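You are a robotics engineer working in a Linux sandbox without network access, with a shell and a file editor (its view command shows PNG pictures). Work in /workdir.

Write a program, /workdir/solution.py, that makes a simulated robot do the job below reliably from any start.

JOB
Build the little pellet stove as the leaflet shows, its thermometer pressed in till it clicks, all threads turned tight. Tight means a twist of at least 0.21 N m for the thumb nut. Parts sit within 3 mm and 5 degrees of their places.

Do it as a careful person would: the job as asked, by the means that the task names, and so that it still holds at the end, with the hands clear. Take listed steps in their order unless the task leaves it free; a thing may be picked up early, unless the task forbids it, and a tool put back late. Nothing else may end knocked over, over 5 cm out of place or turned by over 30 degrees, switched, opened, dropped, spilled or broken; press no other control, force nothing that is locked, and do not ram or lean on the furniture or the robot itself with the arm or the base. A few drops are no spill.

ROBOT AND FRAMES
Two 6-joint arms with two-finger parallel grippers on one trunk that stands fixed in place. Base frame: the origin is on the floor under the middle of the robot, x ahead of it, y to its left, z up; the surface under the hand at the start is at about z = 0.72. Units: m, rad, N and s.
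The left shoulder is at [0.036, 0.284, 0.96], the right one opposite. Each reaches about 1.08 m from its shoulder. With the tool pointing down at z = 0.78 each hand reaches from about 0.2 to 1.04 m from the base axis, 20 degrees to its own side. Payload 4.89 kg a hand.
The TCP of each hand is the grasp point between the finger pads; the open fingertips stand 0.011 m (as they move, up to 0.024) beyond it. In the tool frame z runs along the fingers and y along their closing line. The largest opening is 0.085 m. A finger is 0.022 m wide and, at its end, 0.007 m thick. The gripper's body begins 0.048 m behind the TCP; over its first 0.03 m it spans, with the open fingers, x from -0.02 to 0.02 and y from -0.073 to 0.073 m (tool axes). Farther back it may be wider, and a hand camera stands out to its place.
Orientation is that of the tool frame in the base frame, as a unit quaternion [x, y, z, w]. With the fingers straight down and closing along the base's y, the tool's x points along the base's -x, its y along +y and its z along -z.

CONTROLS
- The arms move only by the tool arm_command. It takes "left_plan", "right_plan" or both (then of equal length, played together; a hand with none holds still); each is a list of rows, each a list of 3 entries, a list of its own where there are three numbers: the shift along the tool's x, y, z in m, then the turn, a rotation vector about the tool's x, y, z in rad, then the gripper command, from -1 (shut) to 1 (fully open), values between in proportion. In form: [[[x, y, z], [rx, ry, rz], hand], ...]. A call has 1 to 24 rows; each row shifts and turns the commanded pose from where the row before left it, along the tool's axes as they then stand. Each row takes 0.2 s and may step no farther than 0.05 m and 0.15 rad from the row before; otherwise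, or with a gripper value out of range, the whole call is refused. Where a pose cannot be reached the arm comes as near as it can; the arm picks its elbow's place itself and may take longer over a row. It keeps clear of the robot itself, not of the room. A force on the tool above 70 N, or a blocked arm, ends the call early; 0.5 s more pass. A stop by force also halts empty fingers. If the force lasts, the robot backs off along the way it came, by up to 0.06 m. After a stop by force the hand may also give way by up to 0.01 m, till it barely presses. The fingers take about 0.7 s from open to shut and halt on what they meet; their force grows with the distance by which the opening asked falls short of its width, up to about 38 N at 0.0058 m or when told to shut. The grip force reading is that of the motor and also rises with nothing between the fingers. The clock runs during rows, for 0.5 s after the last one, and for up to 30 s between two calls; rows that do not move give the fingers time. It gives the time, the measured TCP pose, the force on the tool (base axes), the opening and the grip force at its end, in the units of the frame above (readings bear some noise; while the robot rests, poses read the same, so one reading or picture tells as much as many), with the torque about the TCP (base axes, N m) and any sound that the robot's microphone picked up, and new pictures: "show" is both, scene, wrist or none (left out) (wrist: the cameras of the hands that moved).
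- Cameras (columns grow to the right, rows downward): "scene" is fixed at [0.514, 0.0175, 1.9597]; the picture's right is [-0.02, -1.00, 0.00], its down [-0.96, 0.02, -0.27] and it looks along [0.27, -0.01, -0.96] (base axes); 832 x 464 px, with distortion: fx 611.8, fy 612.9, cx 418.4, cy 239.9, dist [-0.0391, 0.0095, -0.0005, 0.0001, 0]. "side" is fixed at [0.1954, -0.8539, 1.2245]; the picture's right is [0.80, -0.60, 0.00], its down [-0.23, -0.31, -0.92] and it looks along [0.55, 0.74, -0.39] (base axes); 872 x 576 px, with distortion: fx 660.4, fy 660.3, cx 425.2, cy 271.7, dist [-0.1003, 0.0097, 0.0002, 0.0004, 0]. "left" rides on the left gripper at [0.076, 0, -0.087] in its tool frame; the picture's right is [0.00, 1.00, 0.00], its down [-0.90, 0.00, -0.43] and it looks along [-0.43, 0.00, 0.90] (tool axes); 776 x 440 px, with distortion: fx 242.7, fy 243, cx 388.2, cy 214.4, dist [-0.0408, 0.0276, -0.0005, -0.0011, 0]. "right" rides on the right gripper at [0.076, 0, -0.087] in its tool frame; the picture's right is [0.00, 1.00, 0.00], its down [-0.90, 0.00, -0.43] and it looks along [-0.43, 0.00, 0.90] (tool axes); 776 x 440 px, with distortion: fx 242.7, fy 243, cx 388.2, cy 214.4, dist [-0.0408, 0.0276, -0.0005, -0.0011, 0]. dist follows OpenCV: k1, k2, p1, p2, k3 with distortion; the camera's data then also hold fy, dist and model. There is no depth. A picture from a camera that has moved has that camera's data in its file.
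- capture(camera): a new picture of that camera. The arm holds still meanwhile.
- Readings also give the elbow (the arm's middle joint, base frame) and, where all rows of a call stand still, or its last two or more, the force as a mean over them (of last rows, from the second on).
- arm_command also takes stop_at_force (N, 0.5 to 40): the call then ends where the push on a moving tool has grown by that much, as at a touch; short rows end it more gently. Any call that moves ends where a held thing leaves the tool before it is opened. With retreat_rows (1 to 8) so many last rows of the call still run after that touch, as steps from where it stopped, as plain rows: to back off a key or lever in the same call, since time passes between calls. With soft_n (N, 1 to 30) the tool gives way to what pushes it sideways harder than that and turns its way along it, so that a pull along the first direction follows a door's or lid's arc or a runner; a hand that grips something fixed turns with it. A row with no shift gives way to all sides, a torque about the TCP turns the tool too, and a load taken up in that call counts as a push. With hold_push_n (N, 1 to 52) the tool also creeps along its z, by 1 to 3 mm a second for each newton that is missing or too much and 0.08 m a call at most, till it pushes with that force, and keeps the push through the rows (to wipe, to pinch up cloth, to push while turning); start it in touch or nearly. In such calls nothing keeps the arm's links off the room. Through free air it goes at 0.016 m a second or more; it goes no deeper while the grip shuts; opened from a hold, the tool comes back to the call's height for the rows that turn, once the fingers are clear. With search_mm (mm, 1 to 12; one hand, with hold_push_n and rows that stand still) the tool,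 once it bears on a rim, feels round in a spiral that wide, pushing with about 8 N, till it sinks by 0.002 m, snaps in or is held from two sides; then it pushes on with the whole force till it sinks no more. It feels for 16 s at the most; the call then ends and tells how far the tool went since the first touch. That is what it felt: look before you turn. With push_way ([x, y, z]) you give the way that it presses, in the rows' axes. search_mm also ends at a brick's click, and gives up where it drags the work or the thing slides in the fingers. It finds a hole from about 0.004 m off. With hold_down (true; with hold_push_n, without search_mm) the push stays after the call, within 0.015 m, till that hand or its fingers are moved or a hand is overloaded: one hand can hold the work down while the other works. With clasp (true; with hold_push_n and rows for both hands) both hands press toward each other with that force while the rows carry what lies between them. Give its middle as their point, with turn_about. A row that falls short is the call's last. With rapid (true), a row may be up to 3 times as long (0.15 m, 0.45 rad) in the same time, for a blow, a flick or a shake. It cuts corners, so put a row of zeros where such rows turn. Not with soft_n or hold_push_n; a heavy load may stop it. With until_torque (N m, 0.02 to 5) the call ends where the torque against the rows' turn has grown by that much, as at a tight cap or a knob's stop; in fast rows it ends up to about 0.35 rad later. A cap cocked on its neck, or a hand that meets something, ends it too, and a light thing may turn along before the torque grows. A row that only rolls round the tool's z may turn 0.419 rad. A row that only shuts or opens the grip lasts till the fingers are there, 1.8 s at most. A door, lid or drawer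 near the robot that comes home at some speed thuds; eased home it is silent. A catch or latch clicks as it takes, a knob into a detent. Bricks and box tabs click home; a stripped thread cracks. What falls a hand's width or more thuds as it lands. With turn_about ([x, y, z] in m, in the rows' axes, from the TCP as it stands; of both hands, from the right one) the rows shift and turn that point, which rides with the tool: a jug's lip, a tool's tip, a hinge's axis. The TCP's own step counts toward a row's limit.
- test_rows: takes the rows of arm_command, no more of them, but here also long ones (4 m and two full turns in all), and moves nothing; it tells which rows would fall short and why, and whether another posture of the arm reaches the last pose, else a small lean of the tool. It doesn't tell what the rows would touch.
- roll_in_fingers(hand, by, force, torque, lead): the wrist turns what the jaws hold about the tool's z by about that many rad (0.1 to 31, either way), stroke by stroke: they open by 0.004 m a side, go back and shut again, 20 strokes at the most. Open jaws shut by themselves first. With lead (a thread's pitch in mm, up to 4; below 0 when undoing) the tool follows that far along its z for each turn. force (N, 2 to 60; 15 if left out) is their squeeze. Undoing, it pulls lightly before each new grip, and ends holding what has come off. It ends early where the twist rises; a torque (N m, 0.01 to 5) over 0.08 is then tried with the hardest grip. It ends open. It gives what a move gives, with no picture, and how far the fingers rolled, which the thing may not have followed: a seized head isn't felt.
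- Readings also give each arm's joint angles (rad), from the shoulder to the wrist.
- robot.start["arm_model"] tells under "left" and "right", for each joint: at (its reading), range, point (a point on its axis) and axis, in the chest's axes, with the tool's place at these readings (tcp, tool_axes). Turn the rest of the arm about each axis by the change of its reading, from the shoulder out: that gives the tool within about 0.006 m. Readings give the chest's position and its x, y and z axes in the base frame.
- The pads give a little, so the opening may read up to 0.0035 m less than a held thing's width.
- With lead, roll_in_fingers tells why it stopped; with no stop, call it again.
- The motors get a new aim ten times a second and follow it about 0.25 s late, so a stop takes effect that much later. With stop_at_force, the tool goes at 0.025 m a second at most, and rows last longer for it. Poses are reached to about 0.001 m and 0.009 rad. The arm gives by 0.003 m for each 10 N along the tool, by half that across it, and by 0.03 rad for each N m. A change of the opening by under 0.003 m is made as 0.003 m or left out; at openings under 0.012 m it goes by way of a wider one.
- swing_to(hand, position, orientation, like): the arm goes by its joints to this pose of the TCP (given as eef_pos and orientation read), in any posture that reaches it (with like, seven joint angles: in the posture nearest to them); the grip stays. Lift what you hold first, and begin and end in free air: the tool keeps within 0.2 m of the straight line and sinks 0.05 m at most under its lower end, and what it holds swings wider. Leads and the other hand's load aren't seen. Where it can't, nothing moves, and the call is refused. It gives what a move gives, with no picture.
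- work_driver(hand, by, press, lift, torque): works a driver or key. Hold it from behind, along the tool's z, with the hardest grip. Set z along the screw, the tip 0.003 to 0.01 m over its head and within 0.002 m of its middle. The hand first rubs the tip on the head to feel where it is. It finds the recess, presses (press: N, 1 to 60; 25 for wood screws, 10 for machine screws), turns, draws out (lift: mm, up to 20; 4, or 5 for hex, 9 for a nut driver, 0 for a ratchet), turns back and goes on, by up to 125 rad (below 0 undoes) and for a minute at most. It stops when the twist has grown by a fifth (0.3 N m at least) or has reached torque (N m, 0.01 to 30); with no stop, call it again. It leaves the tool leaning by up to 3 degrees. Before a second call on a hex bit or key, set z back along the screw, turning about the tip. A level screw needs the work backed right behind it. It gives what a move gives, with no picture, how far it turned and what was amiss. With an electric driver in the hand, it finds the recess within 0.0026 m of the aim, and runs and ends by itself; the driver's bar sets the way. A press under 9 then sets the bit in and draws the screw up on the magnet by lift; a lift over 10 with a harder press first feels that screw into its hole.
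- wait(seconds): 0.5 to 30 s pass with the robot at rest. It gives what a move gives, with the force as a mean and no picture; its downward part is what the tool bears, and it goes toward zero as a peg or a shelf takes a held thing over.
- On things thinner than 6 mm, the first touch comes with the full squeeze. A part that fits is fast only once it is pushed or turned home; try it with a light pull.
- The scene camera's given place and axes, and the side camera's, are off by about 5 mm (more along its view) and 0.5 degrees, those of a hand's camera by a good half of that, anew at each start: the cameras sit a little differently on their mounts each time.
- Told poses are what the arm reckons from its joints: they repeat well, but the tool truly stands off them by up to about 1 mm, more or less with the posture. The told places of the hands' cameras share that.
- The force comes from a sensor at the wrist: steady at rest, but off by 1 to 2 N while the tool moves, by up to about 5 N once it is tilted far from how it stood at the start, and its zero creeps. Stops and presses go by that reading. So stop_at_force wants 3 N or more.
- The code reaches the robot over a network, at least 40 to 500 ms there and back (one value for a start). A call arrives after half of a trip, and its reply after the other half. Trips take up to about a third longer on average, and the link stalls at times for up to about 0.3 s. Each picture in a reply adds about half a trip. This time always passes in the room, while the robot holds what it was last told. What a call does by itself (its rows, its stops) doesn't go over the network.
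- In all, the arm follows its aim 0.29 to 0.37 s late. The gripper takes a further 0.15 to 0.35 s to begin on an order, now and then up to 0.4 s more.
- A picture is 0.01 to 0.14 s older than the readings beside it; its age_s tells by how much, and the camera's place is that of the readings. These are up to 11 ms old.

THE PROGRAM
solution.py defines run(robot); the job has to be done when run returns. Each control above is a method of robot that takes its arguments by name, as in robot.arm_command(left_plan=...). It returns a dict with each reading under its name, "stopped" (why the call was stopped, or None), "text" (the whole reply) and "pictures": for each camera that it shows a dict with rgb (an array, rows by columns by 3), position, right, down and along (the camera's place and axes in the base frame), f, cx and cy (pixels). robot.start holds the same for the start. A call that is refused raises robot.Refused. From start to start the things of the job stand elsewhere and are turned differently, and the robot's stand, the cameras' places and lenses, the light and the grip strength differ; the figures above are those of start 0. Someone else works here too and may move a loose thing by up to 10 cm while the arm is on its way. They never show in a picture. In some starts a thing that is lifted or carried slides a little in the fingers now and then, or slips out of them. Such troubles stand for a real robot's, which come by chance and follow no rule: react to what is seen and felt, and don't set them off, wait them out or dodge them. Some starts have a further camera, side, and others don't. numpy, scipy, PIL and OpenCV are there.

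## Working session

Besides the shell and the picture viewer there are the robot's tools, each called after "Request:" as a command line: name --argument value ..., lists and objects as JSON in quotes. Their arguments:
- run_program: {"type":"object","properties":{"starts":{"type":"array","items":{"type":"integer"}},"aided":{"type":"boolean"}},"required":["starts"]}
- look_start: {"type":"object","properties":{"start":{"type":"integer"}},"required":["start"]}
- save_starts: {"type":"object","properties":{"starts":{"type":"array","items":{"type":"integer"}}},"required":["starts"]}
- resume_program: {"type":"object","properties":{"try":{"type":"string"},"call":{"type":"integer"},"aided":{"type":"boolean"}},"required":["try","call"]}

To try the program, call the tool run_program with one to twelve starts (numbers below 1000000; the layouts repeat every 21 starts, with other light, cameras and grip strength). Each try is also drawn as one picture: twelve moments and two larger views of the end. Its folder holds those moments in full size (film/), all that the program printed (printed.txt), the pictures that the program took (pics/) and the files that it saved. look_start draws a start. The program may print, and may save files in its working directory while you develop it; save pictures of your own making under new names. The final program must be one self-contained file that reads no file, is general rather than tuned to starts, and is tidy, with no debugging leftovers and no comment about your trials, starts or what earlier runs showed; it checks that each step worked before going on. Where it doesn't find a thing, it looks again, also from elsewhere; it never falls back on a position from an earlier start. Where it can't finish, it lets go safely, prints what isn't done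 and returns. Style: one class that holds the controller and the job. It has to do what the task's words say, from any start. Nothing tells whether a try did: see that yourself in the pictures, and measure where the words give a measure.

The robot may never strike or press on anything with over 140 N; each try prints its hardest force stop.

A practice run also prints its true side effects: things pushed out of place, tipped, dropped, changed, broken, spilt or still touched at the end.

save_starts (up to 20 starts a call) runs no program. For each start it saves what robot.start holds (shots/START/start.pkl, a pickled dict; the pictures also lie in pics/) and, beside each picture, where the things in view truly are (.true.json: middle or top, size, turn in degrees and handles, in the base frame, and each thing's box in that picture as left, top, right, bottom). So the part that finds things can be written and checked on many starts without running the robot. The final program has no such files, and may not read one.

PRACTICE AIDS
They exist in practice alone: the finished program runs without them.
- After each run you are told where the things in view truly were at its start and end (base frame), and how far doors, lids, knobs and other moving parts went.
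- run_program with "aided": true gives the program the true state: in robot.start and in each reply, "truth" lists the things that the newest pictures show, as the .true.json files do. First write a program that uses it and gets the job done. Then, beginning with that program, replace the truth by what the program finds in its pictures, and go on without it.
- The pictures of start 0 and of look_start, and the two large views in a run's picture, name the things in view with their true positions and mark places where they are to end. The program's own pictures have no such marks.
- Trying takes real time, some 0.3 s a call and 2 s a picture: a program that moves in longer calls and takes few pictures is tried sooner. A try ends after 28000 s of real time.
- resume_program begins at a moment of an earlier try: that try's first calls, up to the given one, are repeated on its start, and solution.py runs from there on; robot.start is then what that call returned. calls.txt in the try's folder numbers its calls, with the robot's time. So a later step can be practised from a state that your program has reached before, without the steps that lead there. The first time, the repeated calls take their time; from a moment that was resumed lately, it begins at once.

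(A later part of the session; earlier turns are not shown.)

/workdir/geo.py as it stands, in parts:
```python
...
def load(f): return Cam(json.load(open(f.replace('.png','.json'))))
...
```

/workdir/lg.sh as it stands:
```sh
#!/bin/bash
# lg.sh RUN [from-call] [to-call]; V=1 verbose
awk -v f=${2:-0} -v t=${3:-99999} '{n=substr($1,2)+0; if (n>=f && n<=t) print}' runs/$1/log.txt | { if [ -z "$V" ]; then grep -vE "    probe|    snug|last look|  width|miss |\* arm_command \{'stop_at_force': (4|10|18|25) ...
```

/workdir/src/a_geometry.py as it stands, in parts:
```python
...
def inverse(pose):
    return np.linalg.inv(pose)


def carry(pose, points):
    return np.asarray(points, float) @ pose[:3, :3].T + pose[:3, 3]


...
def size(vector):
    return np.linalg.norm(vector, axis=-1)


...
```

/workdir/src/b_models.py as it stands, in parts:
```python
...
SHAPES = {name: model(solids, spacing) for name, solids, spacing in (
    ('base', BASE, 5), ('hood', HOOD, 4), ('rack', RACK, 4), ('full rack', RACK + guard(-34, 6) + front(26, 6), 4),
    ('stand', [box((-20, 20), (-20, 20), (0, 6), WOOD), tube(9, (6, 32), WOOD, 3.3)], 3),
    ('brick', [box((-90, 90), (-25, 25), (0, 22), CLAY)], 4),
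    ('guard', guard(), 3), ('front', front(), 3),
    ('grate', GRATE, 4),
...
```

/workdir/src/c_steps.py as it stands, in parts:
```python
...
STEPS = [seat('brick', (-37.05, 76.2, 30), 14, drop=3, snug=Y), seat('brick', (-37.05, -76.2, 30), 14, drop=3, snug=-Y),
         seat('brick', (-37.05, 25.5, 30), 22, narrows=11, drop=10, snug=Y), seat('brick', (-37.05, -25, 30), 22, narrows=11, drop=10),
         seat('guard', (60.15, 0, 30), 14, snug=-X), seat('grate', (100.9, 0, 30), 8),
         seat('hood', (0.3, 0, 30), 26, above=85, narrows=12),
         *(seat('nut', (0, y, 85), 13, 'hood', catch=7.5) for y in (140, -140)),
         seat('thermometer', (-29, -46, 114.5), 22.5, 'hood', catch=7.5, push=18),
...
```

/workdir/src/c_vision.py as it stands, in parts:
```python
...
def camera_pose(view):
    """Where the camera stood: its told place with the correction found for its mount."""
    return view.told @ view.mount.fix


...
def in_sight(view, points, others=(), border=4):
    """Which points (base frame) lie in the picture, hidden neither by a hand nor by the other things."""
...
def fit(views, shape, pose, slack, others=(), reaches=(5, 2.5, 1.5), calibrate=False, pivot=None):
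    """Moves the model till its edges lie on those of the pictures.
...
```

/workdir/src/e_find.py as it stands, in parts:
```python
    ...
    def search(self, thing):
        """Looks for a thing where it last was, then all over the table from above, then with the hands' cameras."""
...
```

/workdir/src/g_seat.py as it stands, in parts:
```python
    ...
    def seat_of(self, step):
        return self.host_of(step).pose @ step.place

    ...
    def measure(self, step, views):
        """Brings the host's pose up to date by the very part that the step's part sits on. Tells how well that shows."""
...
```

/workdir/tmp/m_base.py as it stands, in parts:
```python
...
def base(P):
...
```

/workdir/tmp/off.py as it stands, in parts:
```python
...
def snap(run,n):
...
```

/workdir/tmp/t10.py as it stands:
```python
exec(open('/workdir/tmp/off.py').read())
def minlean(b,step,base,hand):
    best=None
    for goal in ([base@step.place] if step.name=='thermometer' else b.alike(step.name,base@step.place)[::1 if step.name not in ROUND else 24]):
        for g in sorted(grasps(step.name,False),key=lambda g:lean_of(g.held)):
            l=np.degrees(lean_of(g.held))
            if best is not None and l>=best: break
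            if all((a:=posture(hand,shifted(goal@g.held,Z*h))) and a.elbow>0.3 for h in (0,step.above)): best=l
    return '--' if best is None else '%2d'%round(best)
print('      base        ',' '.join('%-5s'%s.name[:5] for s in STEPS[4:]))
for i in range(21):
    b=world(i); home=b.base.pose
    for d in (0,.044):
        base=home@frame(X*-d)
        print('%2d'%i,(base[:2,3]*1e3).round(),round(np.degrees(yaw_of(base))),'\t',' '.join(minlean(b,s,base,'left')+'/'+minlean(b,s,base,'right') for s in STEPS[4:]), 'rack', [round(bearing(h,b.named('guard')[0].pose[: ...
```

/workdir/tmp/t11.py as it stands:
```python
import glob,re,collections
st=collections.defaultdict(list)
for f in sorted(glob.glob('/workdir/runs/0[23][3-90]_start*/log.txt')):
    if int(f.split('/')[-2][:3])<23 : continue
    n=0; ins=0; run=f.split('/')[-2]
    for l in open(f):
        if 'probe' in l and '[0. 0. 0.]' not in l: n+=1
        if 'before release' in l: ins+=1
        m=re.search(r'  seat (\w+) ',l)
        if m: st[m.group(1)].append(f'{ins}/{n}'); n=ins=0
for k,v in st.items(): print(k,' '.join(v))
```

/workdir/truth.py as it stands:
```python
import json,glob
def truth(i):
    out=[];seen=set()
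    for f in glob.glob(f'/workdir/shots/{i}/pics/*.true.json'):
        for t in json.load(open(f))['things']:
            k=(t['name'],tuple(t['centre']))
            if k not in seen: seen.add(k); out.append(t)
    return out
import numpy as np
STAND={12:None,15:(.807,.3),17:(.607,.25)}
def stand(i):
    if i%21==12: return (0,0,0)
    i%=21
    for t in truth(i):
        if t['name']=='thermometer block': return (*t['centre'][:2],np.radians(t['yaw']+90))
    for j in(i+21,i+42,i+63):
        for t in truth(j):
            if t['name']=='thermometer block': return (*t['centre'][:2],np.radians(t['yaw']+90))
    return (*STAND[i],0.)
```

```bash
cd /workdir; ./py tmp/t10.py 2>&1 | cut -c1-150; ./py tmp/t11.py; grep -h "work place" runs/02[35]*/log.txt runs/03*/log.txt
```

```text
      base         guard grate hood  nut   nut   therm front hoppe lid   chimn cowl 
 0 [884.  30.] 0 	 30/37 23/30 15/23  0/30 23/ 0  8/ 8  0/ 0 30/37 30/37  0/ 0  0/ 0 rack 
 0 [839.  30.] 0 	  0/15  8/15  8/15  0/23 15/ 0  0/ 0  0/ 0 23/23 23/30  0/ 0  0/ 0 rack [np.float64(1.18), np.float64(0.91)]
 1 [934. 130.] 0 	 --/-- 23/-- 15/52  0/-- 23/15  8/23  0/ 8 30/-- 30/--  0/23  0/23 rack 
 1 [890. 130.] 0 	 15/-- 15/52  8/37  0/53  8/ 8  0/15  0/ 0 23/60 23/53  0/15  0/15 rack [np.float64(1.12), np.float64(0.96)]
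 2 [833.  80.] 0 	  0/23  8/23  0/15  0/30  8/ 0  0/ 0  0/ 0 15/30 15/30  0/ 0  0/ 0 rack 
 2 [789.  80.] 0 	  0/ 0  0/ 8  0/ 8  0/15  0/ 0  0/ 0  0/ 0  8/23  8/23  0/ 0  0/ 0 rack [np.float64(1.1), np.float64(0.87)]
 3 [884.  30.] 0 	 30/37 23/30 15/23  0/30 23/ 0  8/ 8  0/ 0 30/37 30/37  0/ 0  0/ 0 rack 
 3 [839.  30.] 0 	  0/15  8/15  8/15  0/23 15/ 0  0/ 0  0/ 0 23/23 23/30  0/ 0  0/ 0 rack [np.float64(1.13), np.float64(0.9)]
 4 [884.  30.] 0 	 30/37 23/30 15/23  0/30 23/ 0  8/ 8  0/ 0 30/37 30/37  0/ 0  0/ 0 rack 
 4 [839.  30.] 0 	  0/15  8/15  8/15  0/23 15/ 0  0/ 0  0/ 0 23/23 23/30  0/ 0  0/ 0 rack [np.float64(1.13), np.float64(0.92)]
 5 [833. 130.] 0 	  0/30  0/30  0/23  0/37  0/ 0  0/ 8  0/ 0  8/37 15/37  0/ 8  0/ 8 rack 
 5 [789. 130.] 0 	  0/ 8  0/15  0/15  0/30  0/ 0  0/ 0  0/ 0  0/30  0/30  0/ 0  0/ 0 rack [np.float64(1.09), np.float64(0.9)]
 6 [884.  30.] 0 	 30/37 23/30 15/23  0/30 23/ 0  8/ 8  0/ 0 30/37 30/37  0/ 0  0/ 0 rack 
 6 [839.  30.] 0 	  0/15  8/15  8/15  0/23 15/ 0  0/ 0  0/ 0 23/23 23/30  0/ 0  0/ 0 rack [np.float64(1.17), np.float64(0.9)]
 7 [833. -20.] 0 	  8/ 0 15/ 8  8/ 8  0/15 15/ 0  0/ 0  0/ 0 23/23 23/23  0/ 0  0/ 0 rack 
 7 [789. -20.] 0 	  0/ 0  8/ 0  0/ 0  0/ 8  8/ 0  0/ 0  0/ 0 15/ 8 15/15  0/ 0  0/ 0 rack [np.float64(1.1), np.float64(0.86)]
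 8 [934. 130.] 0 	 --/-- 23/-- 15/52  0/-- 23/15  8/23  0/ 8 30/-- 30/--  0/23  0/23 rack 
 8 [890. 130.] 0 	 15/-- 15/52  8/37  0/53  8/ 8  0/15  0/ 0 23/60 23/53  0/15  0/15 rack [np.float64(1.16), np.float64(0.96)]
 9 [833.  30.] 0 	  0/ 8  8/15  0/ 8  0/23  8/ 0  0/ 0  0/ 0 15/23 23/23  0/ 0  0/ 0 rack 
 9 [789.  30.] 0 	  0/ 0  0/ 8  0/ 0  0/ 8  0/ 0  0/ 0  0/ 0  8/15  8/15  0/ 0  0/ 0 rack [np.float64(1.12), np.float64(0.87)]
10 [884.  30.] 0 	 30/37 23/30 15/23  0/30 23/ 0  8/ 8  0/ 0 30/37 30/37  0/ 0  0/ 0 rack 
10 [839.  30.] 0 	  0/15  8/15  8/15  0/23 15/ 0  0/ 0  0/ 0 23/23 23/30  0/ 0  0/ 0 rack [np.float64(1.14), np.float64(0.93)]
11 [884.  80.] 0 	 15/52 15/37  8/30  0/37 15/ 0  0/ 8  0/ 0 23/45 23/45  0/ 8  0/ 8 rack 
11 [839.  80.] 0 	  0/23  8/23  0/15  0/30  8/ 0  0/ 0  0/ 0 15/30 15/30  0/ 0  0/ 0 rack [np.float64(1.16), np.float64(0.94)]
12 [ 580. -600.] -46 	 --/ 0 --/ 0 --/ 0 --/ 0 --/ 0 --/ 0 30/ 0 --/ 0 --/ 0 52/ 0 52/ 0 rack 
12 [ 549. -568.] -46 	 --/ 0 --/ 0 --/ 0 45/ 0 --/ 0 60/ 0 15/ 0 --/ 0 --/ 0 37/ 0 37/ 0 rack [np.float64(1.38), np.float64(0.6)]
13 [884.  80.] 0 	 15/52 15/37  8/30  0/37 15/ 0  0/ 8  0/ 0 23/45 23/45  0/ 8  0/ 8 rack 
13 [839.  80.] 0 	  0/23  8/23  0/15  0/30  8/ 0  0/ 0  0/ 0 15/30 15/30  0/ 0  0/ 0 rack [np.float64(1.13), np.float64(0.91)]
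14 [884.  80.] 0 	 15/52 15/37  8/30  0/37 15/ 0  0/ 8  0/ 0 23/45 23/45  0/ 8  0/ 8 rack 
14 [839.  80.] 0 	  0/23  8/23  0/15  0/30  8/ 0  0/ 0  0/ 0 15/30 15/30  0/ 0  0/ 0 rack [np.float64(1.14), np.float64(0.91)]
15 [934. 130.] 0 	 --/-- 23/-- 15/52  0/-- 23/15  8/23  0/ 8 30/-- 30/--  0/23  0/23 rack 
15 [890. 130.] 0 	 15/-- 15/52  8/37  0/53  8/ 8  0/15  0/ 0 23/60 23/53  0/15  0/15 rack [np.float64(1.14), np.float64(0.99)]
16 [884.  80.] 0 	 15/52 15/37  8/30  0/37 15/ 0  0/ 8  0/ 0 23/45 23/45  0/ 8  0/ 8 rack 
16 [839.  80.] 0 	  0/23  8/23  0/15  0/30  8/ 0  0/ 0  0/ 0 15/30 15/30  0/ 0  0/ 0 rack [np.float64(1.12), np.float64(0.94)]
17 [734.  80.] 0 	  0/ 0  0/ 0  0/ 0  0/ 8  0/ 0  0/ 0  0/ 0  0/ 8  0/15  0/ 0  0/ 0 rack 
17 [690.  80.] 0 	  0/ 0  0/ 0  0/ 0  0/ 0  0/ 0  0/ 0  0/ 0  0/ 0  0/ 8  0/ 0  0/ 0 rack [np.float64(0.99), np.float64(0.81)]
18 [833.  80.] 0 	  0/23  8/23  0/15  0/30  8/ 0  0/ 0  0/ 0 15/30 15/30  0/ 0  0/ 0 rack 
18 [789.  80.] 0 	  0/ 0  0/ 8  0/ 8  0/15  0/ 0  0/ 0  0/ 0  8/23  8/23  0/ 0  0/ 0 rack [np.float64(1.1), np.float64(0.86)]
19 [884. 130.] 0 	  8/-- 15/45  8/37  0/52  8/ 8  0/15  0/ 0 23/53 23/52  0/15  0/15 rack 
19 [839. 130.] 0 	  0/30  0/30  0/23  0/37  0/ 0  0/ 8  0/ 0 15/37 15/37  0/ 8  0/ 8 rack [np.float64(1.13), np.float64(0.93)]
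20 [884. 130.] 0 	  8/-- 15/45  8/37  0/52  8/ 8  0/15  0/ 0 23/53 23/52  0/15  0/15 rack 
20 [839. 130.] 0 	  0/30  0/30  0/23  0/37  0/ 0  0/ 8  0/ 0 15/37 15/37  0/ 8  0/ 8 rack [np.float64(1.11), np.float64(0.93)]
brick 1/2 1/0 2/59 1/44 1/12 1/35 1/33 1/49 2/98 1/31 1/24 1/30 1/32 1/7 1/47 1/4 1/4 1/34 1/56 1/49 1/11 1/6 1/7 1/14 1/0 1/0 1/0 1/0 1/2 1/0 1/6 1/0 1/0 1/0 1/0 2/0 1/0 1/0 1/0 1/0 1/29 1/0 1/0 1/13 1/0 1/0 1/0 1/0 2/0 1/0 1/0 2/0 1/0 1/0 0/0 1/0 1/3 0/0 1/9 1/0 1/0 1/0 1/0 2/0 1/0 1/0 1/12
guard 1/4 1/0 1/4 1/0 2/27 1/0 1/0 1/4 1/0 3/86 2/60 1/30
grate 1/53 1/54 1/5 1/46 1/0 1/0 1/14 1/0 1/0 1/0 1/8
hood 3/177 1/45 6/254 1/10 1/12 1/10 1/10 1/12 1/11 0/0
nut 1/0 1/0 1/0 1/0 1/0 1/0 1/0 1/0 1/0 1/0 1/0 1/0 1/0 1/0 2/0 1/0 1/0
thermometer 1/0 2/0 1/0 1/0 1/0 1/0 5/0
front 1/0 1/30 1/0 1/4 1/5 1/0
hopper 1/0 1/0 1/0 2/0 1/0
lid 1/0 1/0 1/0 1/0 1/0
chimney 1/0 1/0 1/0 1/0 1/0
cowl 1/0 1/0 1/0 1/0 0/0
[33] work place 0.0 (735.8 80.1 720.0 | 0.00 0.00 -0.36) []
[24] work place 0.35 (722.9 -0.4 720.0 | 0.00 0.00 -0.05) ['brick', 'nut', 'lid']
[34] work place 0.24 (714.0 69.4 720.0 | 0.00 0.00 -0.24) ['brick', 'brick']
[34] work place 0.49 (732.0 -37.5 720.0 | 0.00 0.00 -0.06) ['brick', 'hopper', 'nut', 'thermometer']
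[115] work place 0.11 (732.0 -37.5 720.0 | 0.00 0.00 -0.06) []
[120] work place 5.0 (834.7 -18.3 720.0 | 0.00 0.00 0.08) []
[26] work place 0.3 (723.9 52.5 720.0 | 0.00 0.00 -0.06) ['brick']
[26] work place 0.0 (576.7 -604.6 720.0 | 0.00 0.00 -45.20) []
[31] work place 0.49 (732.9 -38.2 720.0 | 0.00 0.00 0.10) ['brick', 'hopper', 'nut', 'thermometer']
[249] work place 0.31 (732.9 -38.2 720.0 | 0.00 0.00 0.10) ['thermometer']
[256] work place 0.26 (732.9 -38.2 720.0 | 0.00 0.00 0.10) []
[26] work place 0.3 (723.7 54.3 720.0 | 0.00 0.00 -0.12) ['brick']
[26] work place 0.29 (724.5 51.3 720.0 | 0.00 0.00 -0.01) ['brick', 'brick']
[25] work place 0.44 (724.9 37.1 720.0 | 0.00 0.00 -0.28) ['brick', 'thermometer']
[24] work place 0.36 (723.6 54.5 720.0 | 0.00 0.00 -0.27) ['brick', 'nut']
[25] work place 0.32 (693.7 94.2 720.0 | 0.00 0.00 0.05) ['brick', 'lid']
[25] work place 0.29 (722.7 49.7 720.0 | 0.00 0.00 -0.24) ['brick', 'brick']
[26] work place 0.49 (722.1 51.5 720.0 | 0.00 0.00 -0.03) ['brick', 'nut', 'thermometer']
[26] work place 0.45 (717.9 59.8 720.0 | 0.00 0.00 -0.27) ['brick', 'nut', 'thermometer']
[55] work place 0.33 (717.9 59.8 720.0 | 0.00 0.00 -0.27) ['thermometer']
[45] work place 0.38 (694.0 95.3 720.0 | 0.00 0.00 -0.03) ['brick', 'brick', 'nut']
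[57] work place 0.32 (694.0 95.3 720.0 | 0.00 0.00 -0.03) ['brick', 'nut']
[86] work place 0.2 (694.0 95.3 720.0 | 0.00 0.00 -0.03) []
[24] work place 0.23 (723.0 1.2 720.0 | 0.00 0.00 -0.28) ['brick']
[25] work place 0.42 (686.7 102.9 720.0 | 0.00 0.00 0.15) ['brick', 'thermometer']
[26] work place 0.31 (704.4 68.4 720.0 | 0.00 0.00 -0.05) ['brick']
[26] work place 0.32 (693.2 95.2 720.0 | 0.00 0.00 -0.02) ['brick', 'lid']
[26] work place 0.42 (689.4 92.1 720.0 | 0.00 0.00 -0.21) ['brick', 'thermometer']
```

```bash
cd /workdir; for r in 031_start29 031_start40 031_start47; do echo == $r; ./lg.sh $r | grep -E "hold|before release|lowered|TILT|SETBACK" | head -24 | cut -c1-190; done; echo; grep -h "  hold" runs/02[2-5]*/log.txt | awk '{ if ($11+0 > $3+0.12) print }' | cut -c1-150 | head -40
```

```text
== 031_start29
[45]   hold 0.90 (0.1 -0.4 0.5 | 0.00 -0.04 -0.01) 0.91 (0.2 -0.5 1.0 | 0.00 -0.07 -0.02) F [ 0.1 -1.  -4. ]
[92] TILT held 4 [ 277.6 -344.7   32. ] F [1.1 0.5 0.1] t 254.4
[94] TILT released 3 [ 276.6 -344.7   32. ] F [-0.2  0.4  0.3] t 256.5
[96] TILT waited 3 [ 276.6 -344.7   32. ] F [-0.3  0.3  0. ] t 263.0
[106]   hold 0.90 (-0.0 0.6 -0.0 | 0.06) 0.96 (0.5 0.7 -1.1 | -0.00 1.51 0.07) F [ 0.6 -0.1 -2.1]
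[108]   hold 0.97 (-0.0 -0.3 -0.0 | -0.04) 0.96 (-0.3 -0.3 -0.1 | -0.00 0.28 -0.04) F [-0.4  0.6 -1.6]
[194]   lowered F [-0.3  0.8 -0.7] M [0.14  0.021 0.024] [0.652 3.398 7.779]
[195]   lowered F [-0.5 -0.2  2.1] M [-0.103 -0.048  0.028] [0.434 2.471 1.788]
[196]   hold 0.98 (0.0 0.1 -0.0 | -0.00 0.01 0.01) 0.97 (0.0 0.1 -0.5 | -0.00 0.83 0.01) F [-0.7 -3.2  1.3]
[196]   before release [0.622 2.321 1.902] 0.7
[197] TILT held 1 [60.   0.2 56. ] F [-0.9 -3.2  1.2] t 423.0
[199] TILT released 5 [58.  -0.8 56. ] F [-0.3 -0.2  0.2] t 425.6
[201] TILT waited 5 [58.  -0.8 56. ] F [-0.5 -0.1  0.1] t 432.0
[203] TILT backed off 6 [58.  -0.8 56. ] F [ 0.1  0.2 -0.1] t 435.2
[215]   hold 0.58 (-0.0 0.2 0.0 | 0.00) 0.74 (-2.0 0.7 -0.1 | 0.01 0.06 0.07) F [-0.1 -0.5 -2.2]
[217]   hold 0.82 (0.1 0.1 -0.0 | 0.03) 0.80 (0.1 0.1 -1.3 | 0.00 0.48 0.02) F [ 0.8 -1.  -2. ]
[231]   lowered F [ 1.9 -0.9 -2.4] M [ 0.034 -0.181 -0.016] [-0.235 -0.628  2.29 ]
[232]   lowered F [ 3.8 -1.9 -1.1] M [-0.026 -0.654 -0.024] [-0.093 -0.624  2.211]
[233]   hold 0.96 (0.0 -0.1 -0.0 | 0.01) 0.94 (-0.1 -0.1 -1.1 | -0.00 0.34 0.00) F [ 3.9 -1.6 -1.1]
[233]   before release [-0.262 -0.819  2.141] 2.8
[234] TILT held 3 [57.4 -1.2 56. ] F [ 4.3 -1.7 -1.5] t 488.9
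[236] TILT released 3 [57.4 -1.2 56. ] F [ 0.9 -0.9 -0.6] t 491.0
[238] TILT waited 3 [57.4 -1.2 56. ] F [ 0.9 -0.9 -0.4] t 497.5
[240] TILT backed off 3 [57.4 -1.2 56. ] F [ 0.9 -1.  -0.9] t 500.6
== 031_start40
[37]   hold 0.37 (-0.0 0.4 -0.2 | -0.00 0.01 0.02) 0.92 (-0.8 0.9 2.0 | -0.01 -0.23 0.03) F [-0.8 -0.3 -3.2]
[52]   hold 0.68 (-0.2 -0.2 -0.0 | 0.00) 0.79 (-1.0 -0.4 1.4 | 0.00 -0.34 0.00) F [-0.3  0.1 -0.6]
[99]   hold 0.45 (0.0 -0.2 0.0 | -0.00) 0.56 (-0.2 0.9 2.7 | 0.01 -1.66 0.06) F [-0.8 -0.6 -1.3]
[101]   hold 0.90 (0.0 0.1 -0.0 | 0.01) 0.95 (-0.0 0.1 -1.5 | 0.00 1.42 0.00) F [-1.1  0.  -1.3]
[110]   lowered F [-0.5 -0.8 -1.5] M [-0.168 -0.019  0.012] [0.135 0.184 7.381]
[111]   lowered F [-0.5 -2.9 -0.3] M [-0.427 -0.03  -0.015] [ 0.026 -0.865  0.765]
[112]   hold 0.82 (0.0 0.0 -0.0 | -0.01) 0.85 (-0.0 0.0 -2.0 | 0.00 1.52 -0.00) F [-0.5 -5.5  1.3]
[112]   before release [ 0.128 -0.816  1.708] 0.2
[113] TILT held 4 [59.1 -0.1 64. ] F [-1.1 -5.6  1.2] t 321.9
[115] TILT released 5 [57.1 -0.1 56. ] F [-1.  -0.3  0.1] t 325.5
[117] TILT waited 5 [57.1 -0.1 56. ] F [-0.8 -0.2 -0.1] t 332.5
[119] TILT backed off 5 [57.1 -0.1 56. ] F [-1.2 -0.4 -0.2] t 336.3
[135]   hold 0.89 (-0.0 0.5 0.0 | 0.01 -0.00 0.03) 0.90 (-1.9 0.6 0.5 | 0.01 -0.30 0.04) F [ 0.1  0.5 -1.9]
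[137]   hold 0.68 (0.0 0.2 0.0 | -0.00) 0.70 (-2.1 0.2 0.4 | 0.00 -0.09 -0.00) F [ 0.   0.2 -1.5]
[225]   lowered F [ 0.  -0.1 -2.3] M [-0.015 -0.025  0.009] [ 0.352  0.456 15.206]
[226]   lowered F [0.2 0.3 0.4] M [-0.139 -0.051  0.022] [0.439 0.318 7.72 ]
[227]   hold 0.93 (0.1 -0.0 0.0 | 0.02) 0.95 (-1.1 -0.0 1.1 | -0.00 -0.92 0.01) F [0.7 1.4 1.5]
[227]   before release [-0.033  0.311  8.109] 2.9
[230]   hold 0.77 (0.0 0.1 0.0 | 0.00) 0.83 (-2.3 0.0 1.7 | 0.00 -0.89 0.00) F [-0.2 -0.2 -2.2]
[244]   lowered F [ 0.3 -0.3 -0.9] M [-0.153 -0.127 -0.012] [-0.56   0.47   7.483]
[245]   lowered F [ 0.4 -0.3  0.2] M [-0.182 -0.087 -0.022] [-0.067  0.727  5.608]
[246]   hold 0.93 (-0.0 -0.0 0.0 | 0.00) 0.97 (-1.2 -0.0 0.9 | -0.00 -0.81 0.01) F [2.3 1.8 0.7]
[246]   before release [-0.429  0.663  6.275] 2.7
[249]   hold 0.93 (-0.1 -0.1 0.0 | -0.03) 0.97 (-1.7 -0.0 1.7 | 0.00 -1.04 -0.01) F [-0.1  0.2 -2.4]
== 031_start47
[36]   hold 0.88 (0.6 -0.4 0.5 | 0.00 -0.03 0.00) 0.91 (0.8 -0.5 1.1 | 0.00 -0.02 0.01) F [ 0.8 -0.2 -3.4]
[53]   hold 0.49 (-0.4 0.0 -0.3 | 0.00) 0.51 (-0.5 0.2 -0.8 | 0.00 -1.13 0.00) F [-0.1 -0.7 -0.6]
[55]   hold 0.67 (-0.3 0.0 -0.3 | 0.00) 0.75 (0.9 0.3 -2.0 | 0.00 -1.22 -0.00) F [ 0.2 -0.7 -0.1]
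[58]   lowered F [ 0.3 -0.6  0.7] M [-0.024  0.02  -0.009] [-0.497  0.523  2.091]
[59]   lowered F [ 0.4 -0.5  0.4] M [-0.02  -0.015 -0.009] [-0.497  0.523  2.091]
[60]   hold 0.77 (0.3 0.1 0.1 | -0.00 -0.01 0.00) 0.80 (1.6 0.2 -1.3 | 0.00 -0.16 0.00) F [ 0.3 -0.6 -0.2]
[60]   before release [-0.688  0.625  1.87 ] 0.3
[106]   hold 0.51 (-0.0 -0.1 -0.0 | -0.03) 0.69 (0.8 -1.0 -0.6 | -0.01 2.30 -0.08) F [ 0.4 -0.6 -1.7]
[108]   hold 0.71 (-0.0 -0.1 -0.0 | 0.00 -0.01 0.03) 0.73 (0.1 -0.1 0.4 | -0.00 -0.68 0.04) F [ 0.3 -0.7 -1.3]
[181]   lowered F [ 0.3 -0.9 -1.3] M [0.021 0.008 0.041] [0.736 1.734 7.144]
[182]   lowered F [ 0.3 -2.2  1.6] M [0.064 0.028 0.052] [0.464 0.836 1.048]
[183]   hold 0.74 (0.0 -0.1 0.0 | 0.01) 0.75 (0.2 -0.1 -0.1 | -0.00 0.28 0.01) F [ 0.3 -3.3  1.5]
[183]   before release [0.504 0.796 1.284] 0.2
[184] TILT held 0 [62.3 -0.2 56. ] F [ 0.3 -3.3  1.7] t 487.4
[186] TILT released 0 [62.3 -0.2 56. ] F [ 0.5 -0.4  0.4] t 491.0
[188] TILT waited 0 [62.3 -0.2 56. ] F [ 0.4 -0.4  0.6] t 498.6
[190] TILT backed off 0 [62.3 -0.2 56. ] F [ 0.4 -1.2 -0.2] t 503.0
[199] TILT pushing 0.0003 6 [63.3 -0.2 56. ] F [-29.9   1.   10.9] t 536.8
[203] TILT pushing 0.0003 6 [77.3 -0.4 56. ] F [-33.6  -1.4  12.8] t 553.8
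[208] TILT pushed 0.0003 6 [58.3  0.3 56. ] F [-0.2 -0.6 -0.1] t 565.5
[219]   hold 0.76 (0.0 -0.0 -0.0 | 0.00) 0.83 (0.1 -0.0 -1.4 | -0.00 0.98 0.00) F [ 0.1 -0.7 -2.1]
[221]   hold 0.65 (-0.0 -0.5 -0.0 | -0.01 0.01 -0.03) 0.64 (-0.2 -0.4 -1.4 | -0.01 1.21 -0.03) F [ 0.7 -0.5 -1.7]
[235]   lowered F [ 1.3 -0.4 -1.8] M [ 0.028 -0.22   0.071] [-0.079 -0.363  2.392]
[236]   lowered F [ 0.4 -0.7  0.2] M [ 0.012 -0.077  0.066] [0.024 0.202 1.294]

[88]   hold 0.54 (-0.1 0.2 0.0 | -0.00 -0.01 -0.00) 0.71 (0.1 0.5 1.0 | -0.00 -0.30 0.02) F [ 0.3 -0.4 -4.1]
[131]   hold 0.52 (-0.1 0.1 0.1 | -0.01 -0.00 -0.01) 0.70 (-1.5 -0.1 1.0 | -0.00 0.52 0.00) F [ 0.2 -0.1 -2.1]
[160]   hold 0.26 (-0.0 -0.1 -0.0 | 0.01 -0.01 -0.00) 0.72 (-0.2 -0.3 0.2 | 0.03 -2.31 -0.01) F [ 0.1  0.  -6.7]
[181]   hold 0.71 (-0.3 0.3 -0.2 | 0.00 0.01 -0.00) 0.86 (-1.3 0.5 1.0 | -0.00 -0.41 -0.00) F [-0.4  0.2 -0.2]
[210]   hold 0.67 (0.1 0.1 0.1 | 0.00 0.00 -0.00) 0.86 (-1.3 0.3 2.2 | -0.00 -0.63 -0.00) F [ 0.   0.6 -0.6]
[247]   hold 0.36 (0.3 0.0 0.2 | 0.00 -0.00 -0.00) 0.55 (-1.3 0.2 3.9 | 0.00 0.88 -0.00) F [-0.2  0.  -1.1]
[35]   hold 0.47 (0.0 0.7 0.0 | -0.00 -0.03 0.02) 0.81 (-1.0 0.8 0.7 | -0.01 0.01 0.01) F [ 0.2 -0.1 -3.5]
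[49]   hold 0.69 (-0.3 0.4 -0.2 | -0.00 0.00 -0.00) 0.83 (-1.3 0.6 1.0 | -0.00 -0.32 -0.00) F [-0.2  0.6  0.1]
[109]   hold 0.66 (0.7 0.5 0.2 | -0.00 -0.00 0.02) 0.94 (0.8 0.7 1.3 | -0.00 0.24 0.00) F [ 0.7 -0.7 -3.3]
[234]   hold 0.28 (0.2 0.1 0.0 | 0.00 0.03 0.01) 0.44 (-1.0 -0.1 -0.3 | 0.02 1.74 -0.02) F [ 2.7  0.4 -4. ]
[243]   hold 0.26 (0.0 0.0 -0.0 | 0.00 0.01 -0.01) 0.52 (-0.6 0.2 0.8 | -0.01 3.39 0.01) F [-1.7 -0.1 -7.4]
[250]   hold 0.26 (0.0 0.1 -0.0 | -0.00 0.00 0.01) 0.58 (-1.0 0.2 -0.6 | 0.01 5.36 0.03) F [-1.3 -0.1 -6. ]
[263]   hold 0.67 (-0.3 0.2 -0.1 | -0.00 0.01 -0.00) 0.88 (-1.5 0.4 1.3 | -0.00 -0.20 -0.00) F [ 0.6 -0.5  0.4]
[317]   hold 0.58 (-0.1 0.1 -0.1 | -0.00 -0.00 0.00) 0.87 (-1.8 0.5 1.9 | -0.00 -0.39 -0.00) F [ 0.7  0.4 -0.3]
[331]   hold 0.57 (-0.2 0.4 -0.1 | -0.00 -0.00 -0.00) 0.80 (-1.0 0.6 1.0 | -0.00 -0.40 0.00) F [ 0.1  0.2 -0.5]
[60]   hold 0.02 (-0.0 -0.0 -0.0 | 0.00 0.00 -0.00) 0.32 (-0.4 0.2 -4.8 | -0.00 -0.51 -0.00) F [ 0.6  0.8 -3.6]
[122]   hold 0.16 (-0.5 0.2 -0.0 | -0.00 -0.00 0.00) 0.91 (-0.4 1.4 0.8 | -0.01 -0.29 0.04) F [ 0.5 -0.1 -3.3]
[159]   hold 0.29 (-0.2 0.2 -0.1 | -0.00 0.01 0.00) 0.55 (0.1 0.3 5.2 | -0.00 0.66 -0.00) F [ 0.6 -0.5 -3.4]
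[161]   hold 0.52 (0.0 0.0 0.0 | -0.00 -0.00 0.00) 0.70 (-0.2 0.6 -2.6 | -0.01 0.34 0.05) F [ 0.   0.5 -3.8]
[166]   hold 0.65 (0.1 0.3 -0.0 | -0.00 0.01 0.02) 0.87 (0.1 0.6 -1.3 | -0.01 -0.37 -0.01) F [ 0.  -0.1 -2.8]
[178]   hold 0.17 (-0.2 0.0 -0.0 | -0.00 -0.00 -0.00) 0.31 (-0.2 0.2 3.0 | -0.00 3.49 -0.01) F [ 0.6  0.5 -3.5]
[183]   hold 0.46 (-0.1 0.2 0.0 | -0.00 -0.01 0.01) 0.60 (0.1 0.6 0.5 | -0.00 -2.00 0.05) F [ 0.9  0.3 -3.9]
[195]   hold 0.40 (0.0 -0.2 -0.0 | -0.00 0.00 -0.02) 0.75 (0.5 0.8 0.1 | 0.01 0.28 0.03) F [ 0.9 -0.5 -1.8]
[219]   hold 0.15 (-0.0 -0.1 0.0 | -0.00 0.00 -0.00) 0.58 (-1.8 -0.0 -0.2 | 0.00 -0.05 -0.00) F [ 0.7  0.9 -0.7]
[76]   hold 0.55 (0.0 0.2 0.4 | -0.00 -0.02 -0.01) 0.94 (-1.1 0.3 1.4 | -0.00 -0.18 -0.00) F [ 0.   0.4 -3.6]
[375]   hold 0.52 (0.2 -0.1 0.1 | -0.01 0.01 0.01) 0.68 (2.1 -0.2 0.2 | 0.00 0.37 0.00) F [-0.3 -0.1 -2.2]
[852]   hold 0.51 (0.1 0.0 0.0 | -0.00 0.00 -0.00) 0.77 (2.3 0.0 -1.9 | -0.00 -2.04 0.00) F [ 0.7  0.8 -0.4]
[859]   hold 0.68 (-0.1 0.1 -0.1 | 0.00 0.00 0.00) 0.85 (-0.6 0.1 0.1 | 0.00 2.77 0.00) F [ 0.7  1.  -0.6]
[966]   hold 0.65 (-0.0 -0.1 -0.2 | -0.00 -0.03 -0.00) 0.78 (-1.3 -0.2 0.7 | -0.00 -1.97 -0.00) F [1.  1.2 0.5]
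[33]   hold 0.37 (-0.0 -0.5 -0.3 | 0.00 0.02 -0.02) 0.74 (1.9 -1.2 2.8 | 0.01 -0.20 -0.06) F [-0.4  0.7 -4. ]
[109]   hold 0.25 (-0.0 -0.5 -0.3 | 0.00 0.03 -0.03) 0.80 (-1.6 -1.0 0.2 | 0.01 -1.27 -0.04) F [ 0.1 -0.2 -3.8]
[247]   hold 0.60 (-0.1 -0.2 0.2 | 0.00 -0.06 0.03) 0.92 (0.1 -0.4 1.3 | 0.00 -0.15 0.05) F [ 0.5  0.2 -4.4]
[323]   hold 0.47 (0.3 -0.5 -0.1 | 0.00 0.02 -0.01) 0.63 (0.5 -0.6 1.5 | 0.01 0.77 -0.03) F [ 0.  -0.1 -4. ]
[413]   hold 0.77 (-0.2 -0.1 0.0 | 0.00 -0.06 -0.02) 0.94 (0.1 0.1 0.2 | -0.00 -1.25 0.06) F [-0.2 -1.  -2.2]
[710]   hold 0.60 (-0.6 -0.1 -0.4 | 0.00 0.01 -0.00) 0.97 (-2.6 -0.5 1.9 | 0.00 0.23 -0.00) F [-0.3  0.6 -0.6]
[727]   hold 0.39 (-0.2 0.0 -0.1 | 0.00 -0.00 0.00) 0.77 (-2.1 -0.6 1.0 | -0.00 0.14 -0.00) F [ 0.5  0.4 -0.5]
[751]   hold 0.55 (-0.1 0.0 -0.1 | -0.00 -0.01 0.00) 0.83 (1.4 0.4 -2.2 | 0.00 -1.06 0.00) F [0.3 0.5 0. ]
[795]   hold 0.18 (0.0 0.0 0.1 | -0.01 0.01 -0.00) 0.61 (0.3 -0.1 1.4 | 0.02 2.03 -0.01) F [ 0.9 -0.6 -1.4]
[44]   hold 0.39 (-0.0 -0.5 -0.2 | 0.00 0.02 -0.01) 0.89 (-0.8 -0.9 1.6 | 0.01 -0.03 -0.03) F [-0.2  0.9 -3.5]
[194]   hold 0.76 (-0.2 -0.0 0.2 | 0.00 -0.07 -0.03) 0.96 (0.0 -0.1 -0.3 | -0.00 -1.53 0.06) F [-1.  -0.6  3.4]
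```

```bash
cd /workdir; cat > tmp/t13.py <<'E'
import glob,re,collections
st=collections.defaultdict(list)
for f in sorted(glob.glob('/workdir/runs/0[123]*_start*/log.txt')):
    if int(f.split('/')[-2][:3])<17 : continue
    lean=None; ins=0
    for l in open(f):
        m=re.search(r'\] take (\w+) (\w+) lean (\d+)',l)
        if m: lean=m.group(3); ins=0
        if 'before release' in l: ins+=1
        m=re.search(r'  seat (\w+) ',l)
        if m: st[m.group(1)].append(f'{lean}'+'*'*(ins-1))
for k,v in st.items(): print(k,' '.join(v))
E
./py tmp/t13.py; ./py tmp/crop.py 2>&1 | tail -3; cat tmp/crop.py
```

```text
brick 0 0 0 0 0 0 0 0 0 0 0 0 0 0 0 0 0 0 0 0 0 0 0 0 0* 0 0 0 0 0 0* 0 0 0 0 0 0 0 0 0 0 0 0 0 0 0 0 0 0 0 0 0 0 0 0 0 0 0 0 0 0 0 0 0 0 0 0 0 0 0 0* 0 0 0 0 0 0 0 0 0 0 0 0 0 0 0 0 0 0
guard 0 0 0 0 0 0 0 0 0* 0 0 22 0 14** 3* 3
grate 0* 0 0 0 0 0 0 0 0 0 0 0 0 0 0
hood 0 0* 22** 22 0** 15 0** 0 22 15 30 7 0 0
thermometer 7 7 7 0 7 0* 0 0 0 0 0***
front 0 0 7 0 15 7 12
hopper 0 0 0 0 0* 0
lid 0 0 0 0 0 0
chimney 0 None None 0 7 0 0 0
cowl 22 22 0 22 0 0
nut 0 0 0 0 0 0 0 0 0 0 0 0 0 0 0 0 0 0 0 0* 0 0
exec(open('/workdir/tmp/off.py').read())
def crop(run,n,name,half=60,zoom=4,pose=None):
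    b,v=snap(run,n); c=[t for t in DEV.truth if NAMES.get(t['name'])==name]
    cam=camera_pose(v)
    if pose is None:
        t=min(c,key=lambda t:size(t['centre']-cam[:3,3])); ctr=np.array([t['centre']]); print(n,t['centre'],t['tilt'],t['yaw'])
    else: ctr=middle_of(SHAPES[name],pose)[None]
    px=project(v,carry(inverse(cam),ctr))[0]
    im=cv2.warpAffine(v.image-12,np.array([[zoom,0,zoom*(half-px[0])],[0,zoom,zoom*(half-px[1])]]),(2*half*zoom,)*2,flags=cv2.INTER_CUBIC).clip(0,255).astype('u1')[...,::-1].copy()
    if pose is not None:
        e=visible_edges(v,SHAPES[name],pose); p,_=edge_pixels(e,pose)
        for q in (p-px+half)*zoom: cv2.circle(im,tuple(int(round(x)) for x in q),1,(0,0,255),-1)
    return im
def sheet(ims,cols,out):
    while len(ims)%cols: ims.append(0*ims[0])
    cv2.imwrite(out,np.vstack([np.hstack(ims[i:i+cols]) for i in range(0,len(ims),cols)]))
if __name__=='__main__' and len(sys.argv)>2:
    sheet([crop(sys.argv[1],int(n),sys.argv[2],45,4) for n in sys.argv[3:]],4,'/workdir/tmp/a.png')
```

View /workdir/start0/pics/000_side.png

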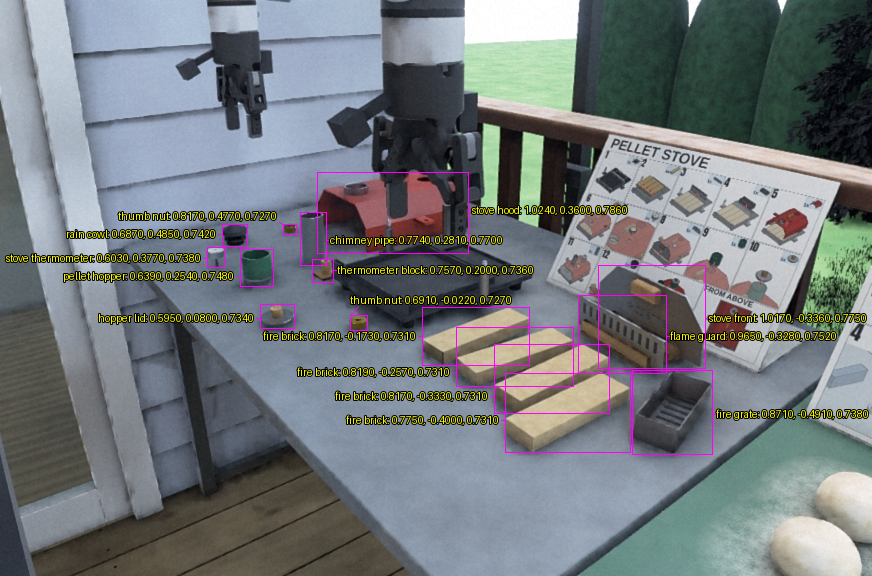

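```bash
cd /workdir; cat > tmp/t14.py <<'E'
exec(open('/workdir/tmp/off.py').read())
import os
for run in sorted(glob.glob('/workdir/runs/02[35]_start*')+glob.glob('/workdir/runs/031_start*')):
    run=run.split('/')[-1]; k=0
    for f in sorted(glob.glob(f'/workdir/runs/{run}/snaps/*.pkl')):
        d=pickle.load(open(f,'rb'))
        g=[t for t in d['truth'] if t['name']=='flame guard']
        bp=[p for n,p,_,_ in d['things'] if n=='base']
        if d['camera']=='scene' or not g or not bp or d['done']>6 or any(h for *_,h in d['things']): continue
        loc=carry(inverse(bp[0]),g[0]['centre'])
        if size(loc-(.06,0,.056))>.008: continue
        b,v=snap(run,int(f[-8:-4])); step=STEPS[4]
        eye=carry(inverse(b.seat_of(step)),camera_pose(v)[:3,3])
        if size(eye)>.36 or not in_sight(v,carry(b.seat_of(step),[(0,0,.052)]))[0]: continue
        b.things=[t for t in b.things if t.name!='guard']
        sh=b.measure(step,[v])
        seat=b.seat_of(step)
        others=[(SHAPES['base'],b.base.pose)]+[(SHAPES[s.name],b.seat_of(s)) for s in b.done if s is not step]
        pose,share=fit([v],SHAPES['guard'],seat,(0.0005,0.001,0.0003,0,0.06,0.003),others,(9,5,2.5,1.5))
        print(run,f[-8:-4],d['done'],'eye',(eye*1e3).round(),'base %.2f share %.2f top %.1f'%(sh,share,carry(inverse(seat)@pose,Z*.052)[0]*1e3),'true tilt',g[0]['tilt'],'centre %.1f'%(carry(inverse(seat),g[0]['centre'])[0]*1e3))
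        k+=1
        if k>4: break
E
time ./py tmp/t14.py
```

```text
023_start101 0363 4 eye [ -7.  31. 215.] base 0.62 share 0.91 top -2.6 true tilt 3 centre -2.3
023_start101 0365 4 eye [-81. -32. 234.] base 0.64 share 0.95 top -2.3 true tilt 3 centre -2.6
023_start101 0469 5 eye [116. -67. 199.] base 0.60 share 0.88 top -2.0 true tilt 3 centre -2.2
023_start101 0474 6 eye [-102.   12.  286.] base 0.57 share 0.99 top -2.3 true tilt 3 centre -2.3
023_start101 0773 6 eye [-128.   -3.  299.] base 1.00 share 0.05 top 0.8 true tilt 3 centre -2.9
023_start105 0448 4 eye [  -8. -126.  217.] base 0.52 share 0.92 top -2.1 true tilt 2 centre -2.3
023_start105 0450 4 eye [-81. -63. 235.] base 0.61 share 0.96 top -2.1 true tilt 2 centre -2.1
023_start105 0554 5 eye [ 67.  78. 200.] base 0.50 share 0.94 top -2.4 true tilt 2 centre -3.1
023_start105 0557 6 eye [-104.   18.  290.] base 0.44 share 0.89 top -4.4 true tilt 2 centre -2.7
023_start105 0568 6 eye [-104.   20.  289.] base 0.61 share 0.96 top -1.6 true tilt 2 centre -0.1
023_start117 0476 4 eye [ -8. -21. 221.] base 0.71 share 0.83 top -4.7 true tilt 6 centre -2.3
023_start117 0478 4 eye [-81.  43. 238.] base 0.55 share 0.93 top -4.6 true tilt 6 centre -2.4
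023_start117 0541 5 eye [ 65. -77. 201.] base 0.48 share 0.78 top -4.3 true tilt 6 centre -2.2
023_start117 0543 5 eye [ -9. -12. 222.] base 0.71 share 0.93 top -4.8 true tilt 6 centre -2.7
023_start117 0545 6 eye [-104.  -10.  286.] base 0.62 share 0.91 top -4.6 true tilt 6 centre -2.5
025_start133 0469 4 eye [-11. -24. 213.] base 0.63 share 0.89 top -5.1 true tilt 6 centre -3.7
025_start133 0471 4 eye [-84.  37. 230.] base 0.50 share 0.93 top -4.4 true tilt 6 centre -3.8
025_start133 0562 5 eye [ 66.  73. 197.] base 0.52 share 0.85 top -5.1 true tilt 6 centre -4.5
025_start133 0564 5 eye [ -6.  11. 218.] base 0.67 share 0.75 top -4.5 true tilt 6 centre -3.9
025_start133 0567 6 eye [-101.   23.  286.] base 0.55 share 0.66 top -4.2 true tilt 6 centre -3.5
025_start134 0332 4 eye [-10.  11. 221.] base 0.63 share 0.94 top -5.1 true tilt 6 centre -1.8
025_start134 0334 4 eye [-88. -53. 239.] base 0.55 share 0.96 top -4.3 true tilt 6 centre -1.8
025_start134 0359 5 eye [118. -64. 206.] base 0.58 share 0.75 top -4.4 true tilt 6 centre -1.6
025_start134 0364 6 eye [-105.   16.  286.] base 0.55 share 0.70 top -4.0 true tilt 6 centre -2.3
025_start134 0401 6 eye [-170.    0.  269.] base 1.00 share 0.06 top -0.2 true tilt 6 centre -2.3
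025_start137 0264 4 eye [ -11. -144.  214.] base 0.43 share 0.95 top -2.3 true tilt 3 centre -3.4
025_start137 0266 4 eye [-82. -81. 232.] base 0.64 share 0.96 top -2.3 true tilt 3 centre -3.7
025_start137 0294 5 eye [115. -64. 199.] base 0.58 share 0.87 top -2.5 true tilt 3 centre -3.6
025_start137 0299 6 eye [-106.   17.  291.] base 0.64 share 0.99 top -2.9 true tilt 3 centre -2.7
025_start137 0336 6 eye [-208.    1.  238.] base 1.00 share 0.04 top 0.6 true tilt 3 centre -2.3
025_start139 0260 4 eye [  -9. -128.  220.] base 0.52 share 0.97 top -2.6 true tilt 3 centre -2.3
025_start139 0262 4 eye [-86. -63. 237.] base 0.61 share 0.96 top -2.3 true tilt 3 centre -2.4
025_start139 0309 5 eye [116. -64. 204.] base 0.53 share 0.87 top -2.3 true tilt 3 centre -1.9
025_start139 0314 6 eye [-103.   16.  287.] base 0.64 share 0.99 top -2.6 true tilt 3 centre -1.5
025_start139 0351 6 eye [-48. -99. 281.] base 1.00 share 0.10 top 3.8 true tilt 3 centre -1.5
025_start141 0309 4 eye [ -10. -212.  177.] base 0.50 share 0.87 top -2.5 true tilt 3 centre 0.3
025_start141 0311 4 eye [ -88. -152.  220.] base 0.53 share 0.87 top -2.3 true tilt 3 centre 0.6
025_start141 0343 5 eye [-39. -63. 206.] base 0.61 share 0.92 top -2.1 true tilt 3 centre 0.1
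025_start141 0345 5 eye [  27. -141.  226.] base 0.44 share 0.89 top -2.5 true tilt 3 centre 0.1
025_start145 0294 4 eye [-11.  25. 218.] base 0.53 share 0.99 top -2.6 true tilt 3 centre -2.7
025_start145 0296 4 eye [-86. -39. 235.] base 0.61 share 0.97 top -2.4 true tilt 3 centre -2.8
025_start145 0324 5 eye [115. -64. 203.] base 0.56 share 0.86 top -2.1 true tilt 3 centre -3.0
025_start145 0380 6 eye [ 28.   0. 296.] base 1.00 share 0.12 top -1.3 true tilt 3 centre -3.1
025_start145 0382 6 eye [-36. -76. 317.] base 1.00 share 0.18 top -2.7 true tilt 3 centre -3.1
031_start29 0206 0 eye [-74.  15. 245.] base 0.57 share 0.90 top -4.8 true tilt 6 centre -2.5
031_start29 0208 0 eye [  4.  79. 225.] base 0.63 share 0.82 top -4.9 true tilt 6 centre -2.6
031_start29 0211 0 eye [ -3.  81. 154.] base 0.59 share 0.81 top -1.7 true tilt 6 centre -2.6
031_start29 0256 0 eye [-104.   17.  289.] base 0.50 share 0.95 top -3.8 true tilt 6 centre -1.5
031_start29 0259 0 eye [-77.  15. 242.] base 0.59 share 0.93 top -4.8 true tilt 6 centre -2.7
031_start40 0122 0 eye [-73.  11. 243.] base 0.58 share 0.95 top -4.8 true tilt 5 centre -2.2
031_start40 0124 0 eye [  2.  74. 223.] base 0.66 share 0.79 top -4.4 true tilt 5 centre -2.0
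031_start40 0126 0 eye [-79.  23. 243.] base 0.58 share 0.96 top -4.7 true tilt 5 centre -2.1
031_start40 0128 0 eye [ -2.  86. 222.] base 0.68 share 0.77 top -4.4 true tilt 5 centre -1.9
031_start40 0131 0 eye [ -5.  89. 152.] base 0.66 share 0.90 top -4.4 true tilt 5 centre -2.1
031_start47 0207 0 eye [-104.   16.  284.] base 0.65 share 0.94 top -4.5 true tilt 6 centre -1.6
031_start47 0210 0 eye [-77.  17. 237.] base 0.62 share 0.94 top -4.7 true tilt 6 centre -1.6
031_start47 0212 0 eye [  3.  77. 216.] base 0.65 share 0.77 top -4.8 true tilt 6 centre -1.9
031_start47 0215 0 eye [ -3.  77. 147.] base 0.66 share 0.82 top -1.8 true tilt 6 centre -1.8
031_start47 0246 0 eye [-85.  15. 235.] base 0.58 share 0.95 top -4.6 true tilt 6 centre -1.4
real	0m25.229s
user	0m34.668s
sys	0m0.724s
```

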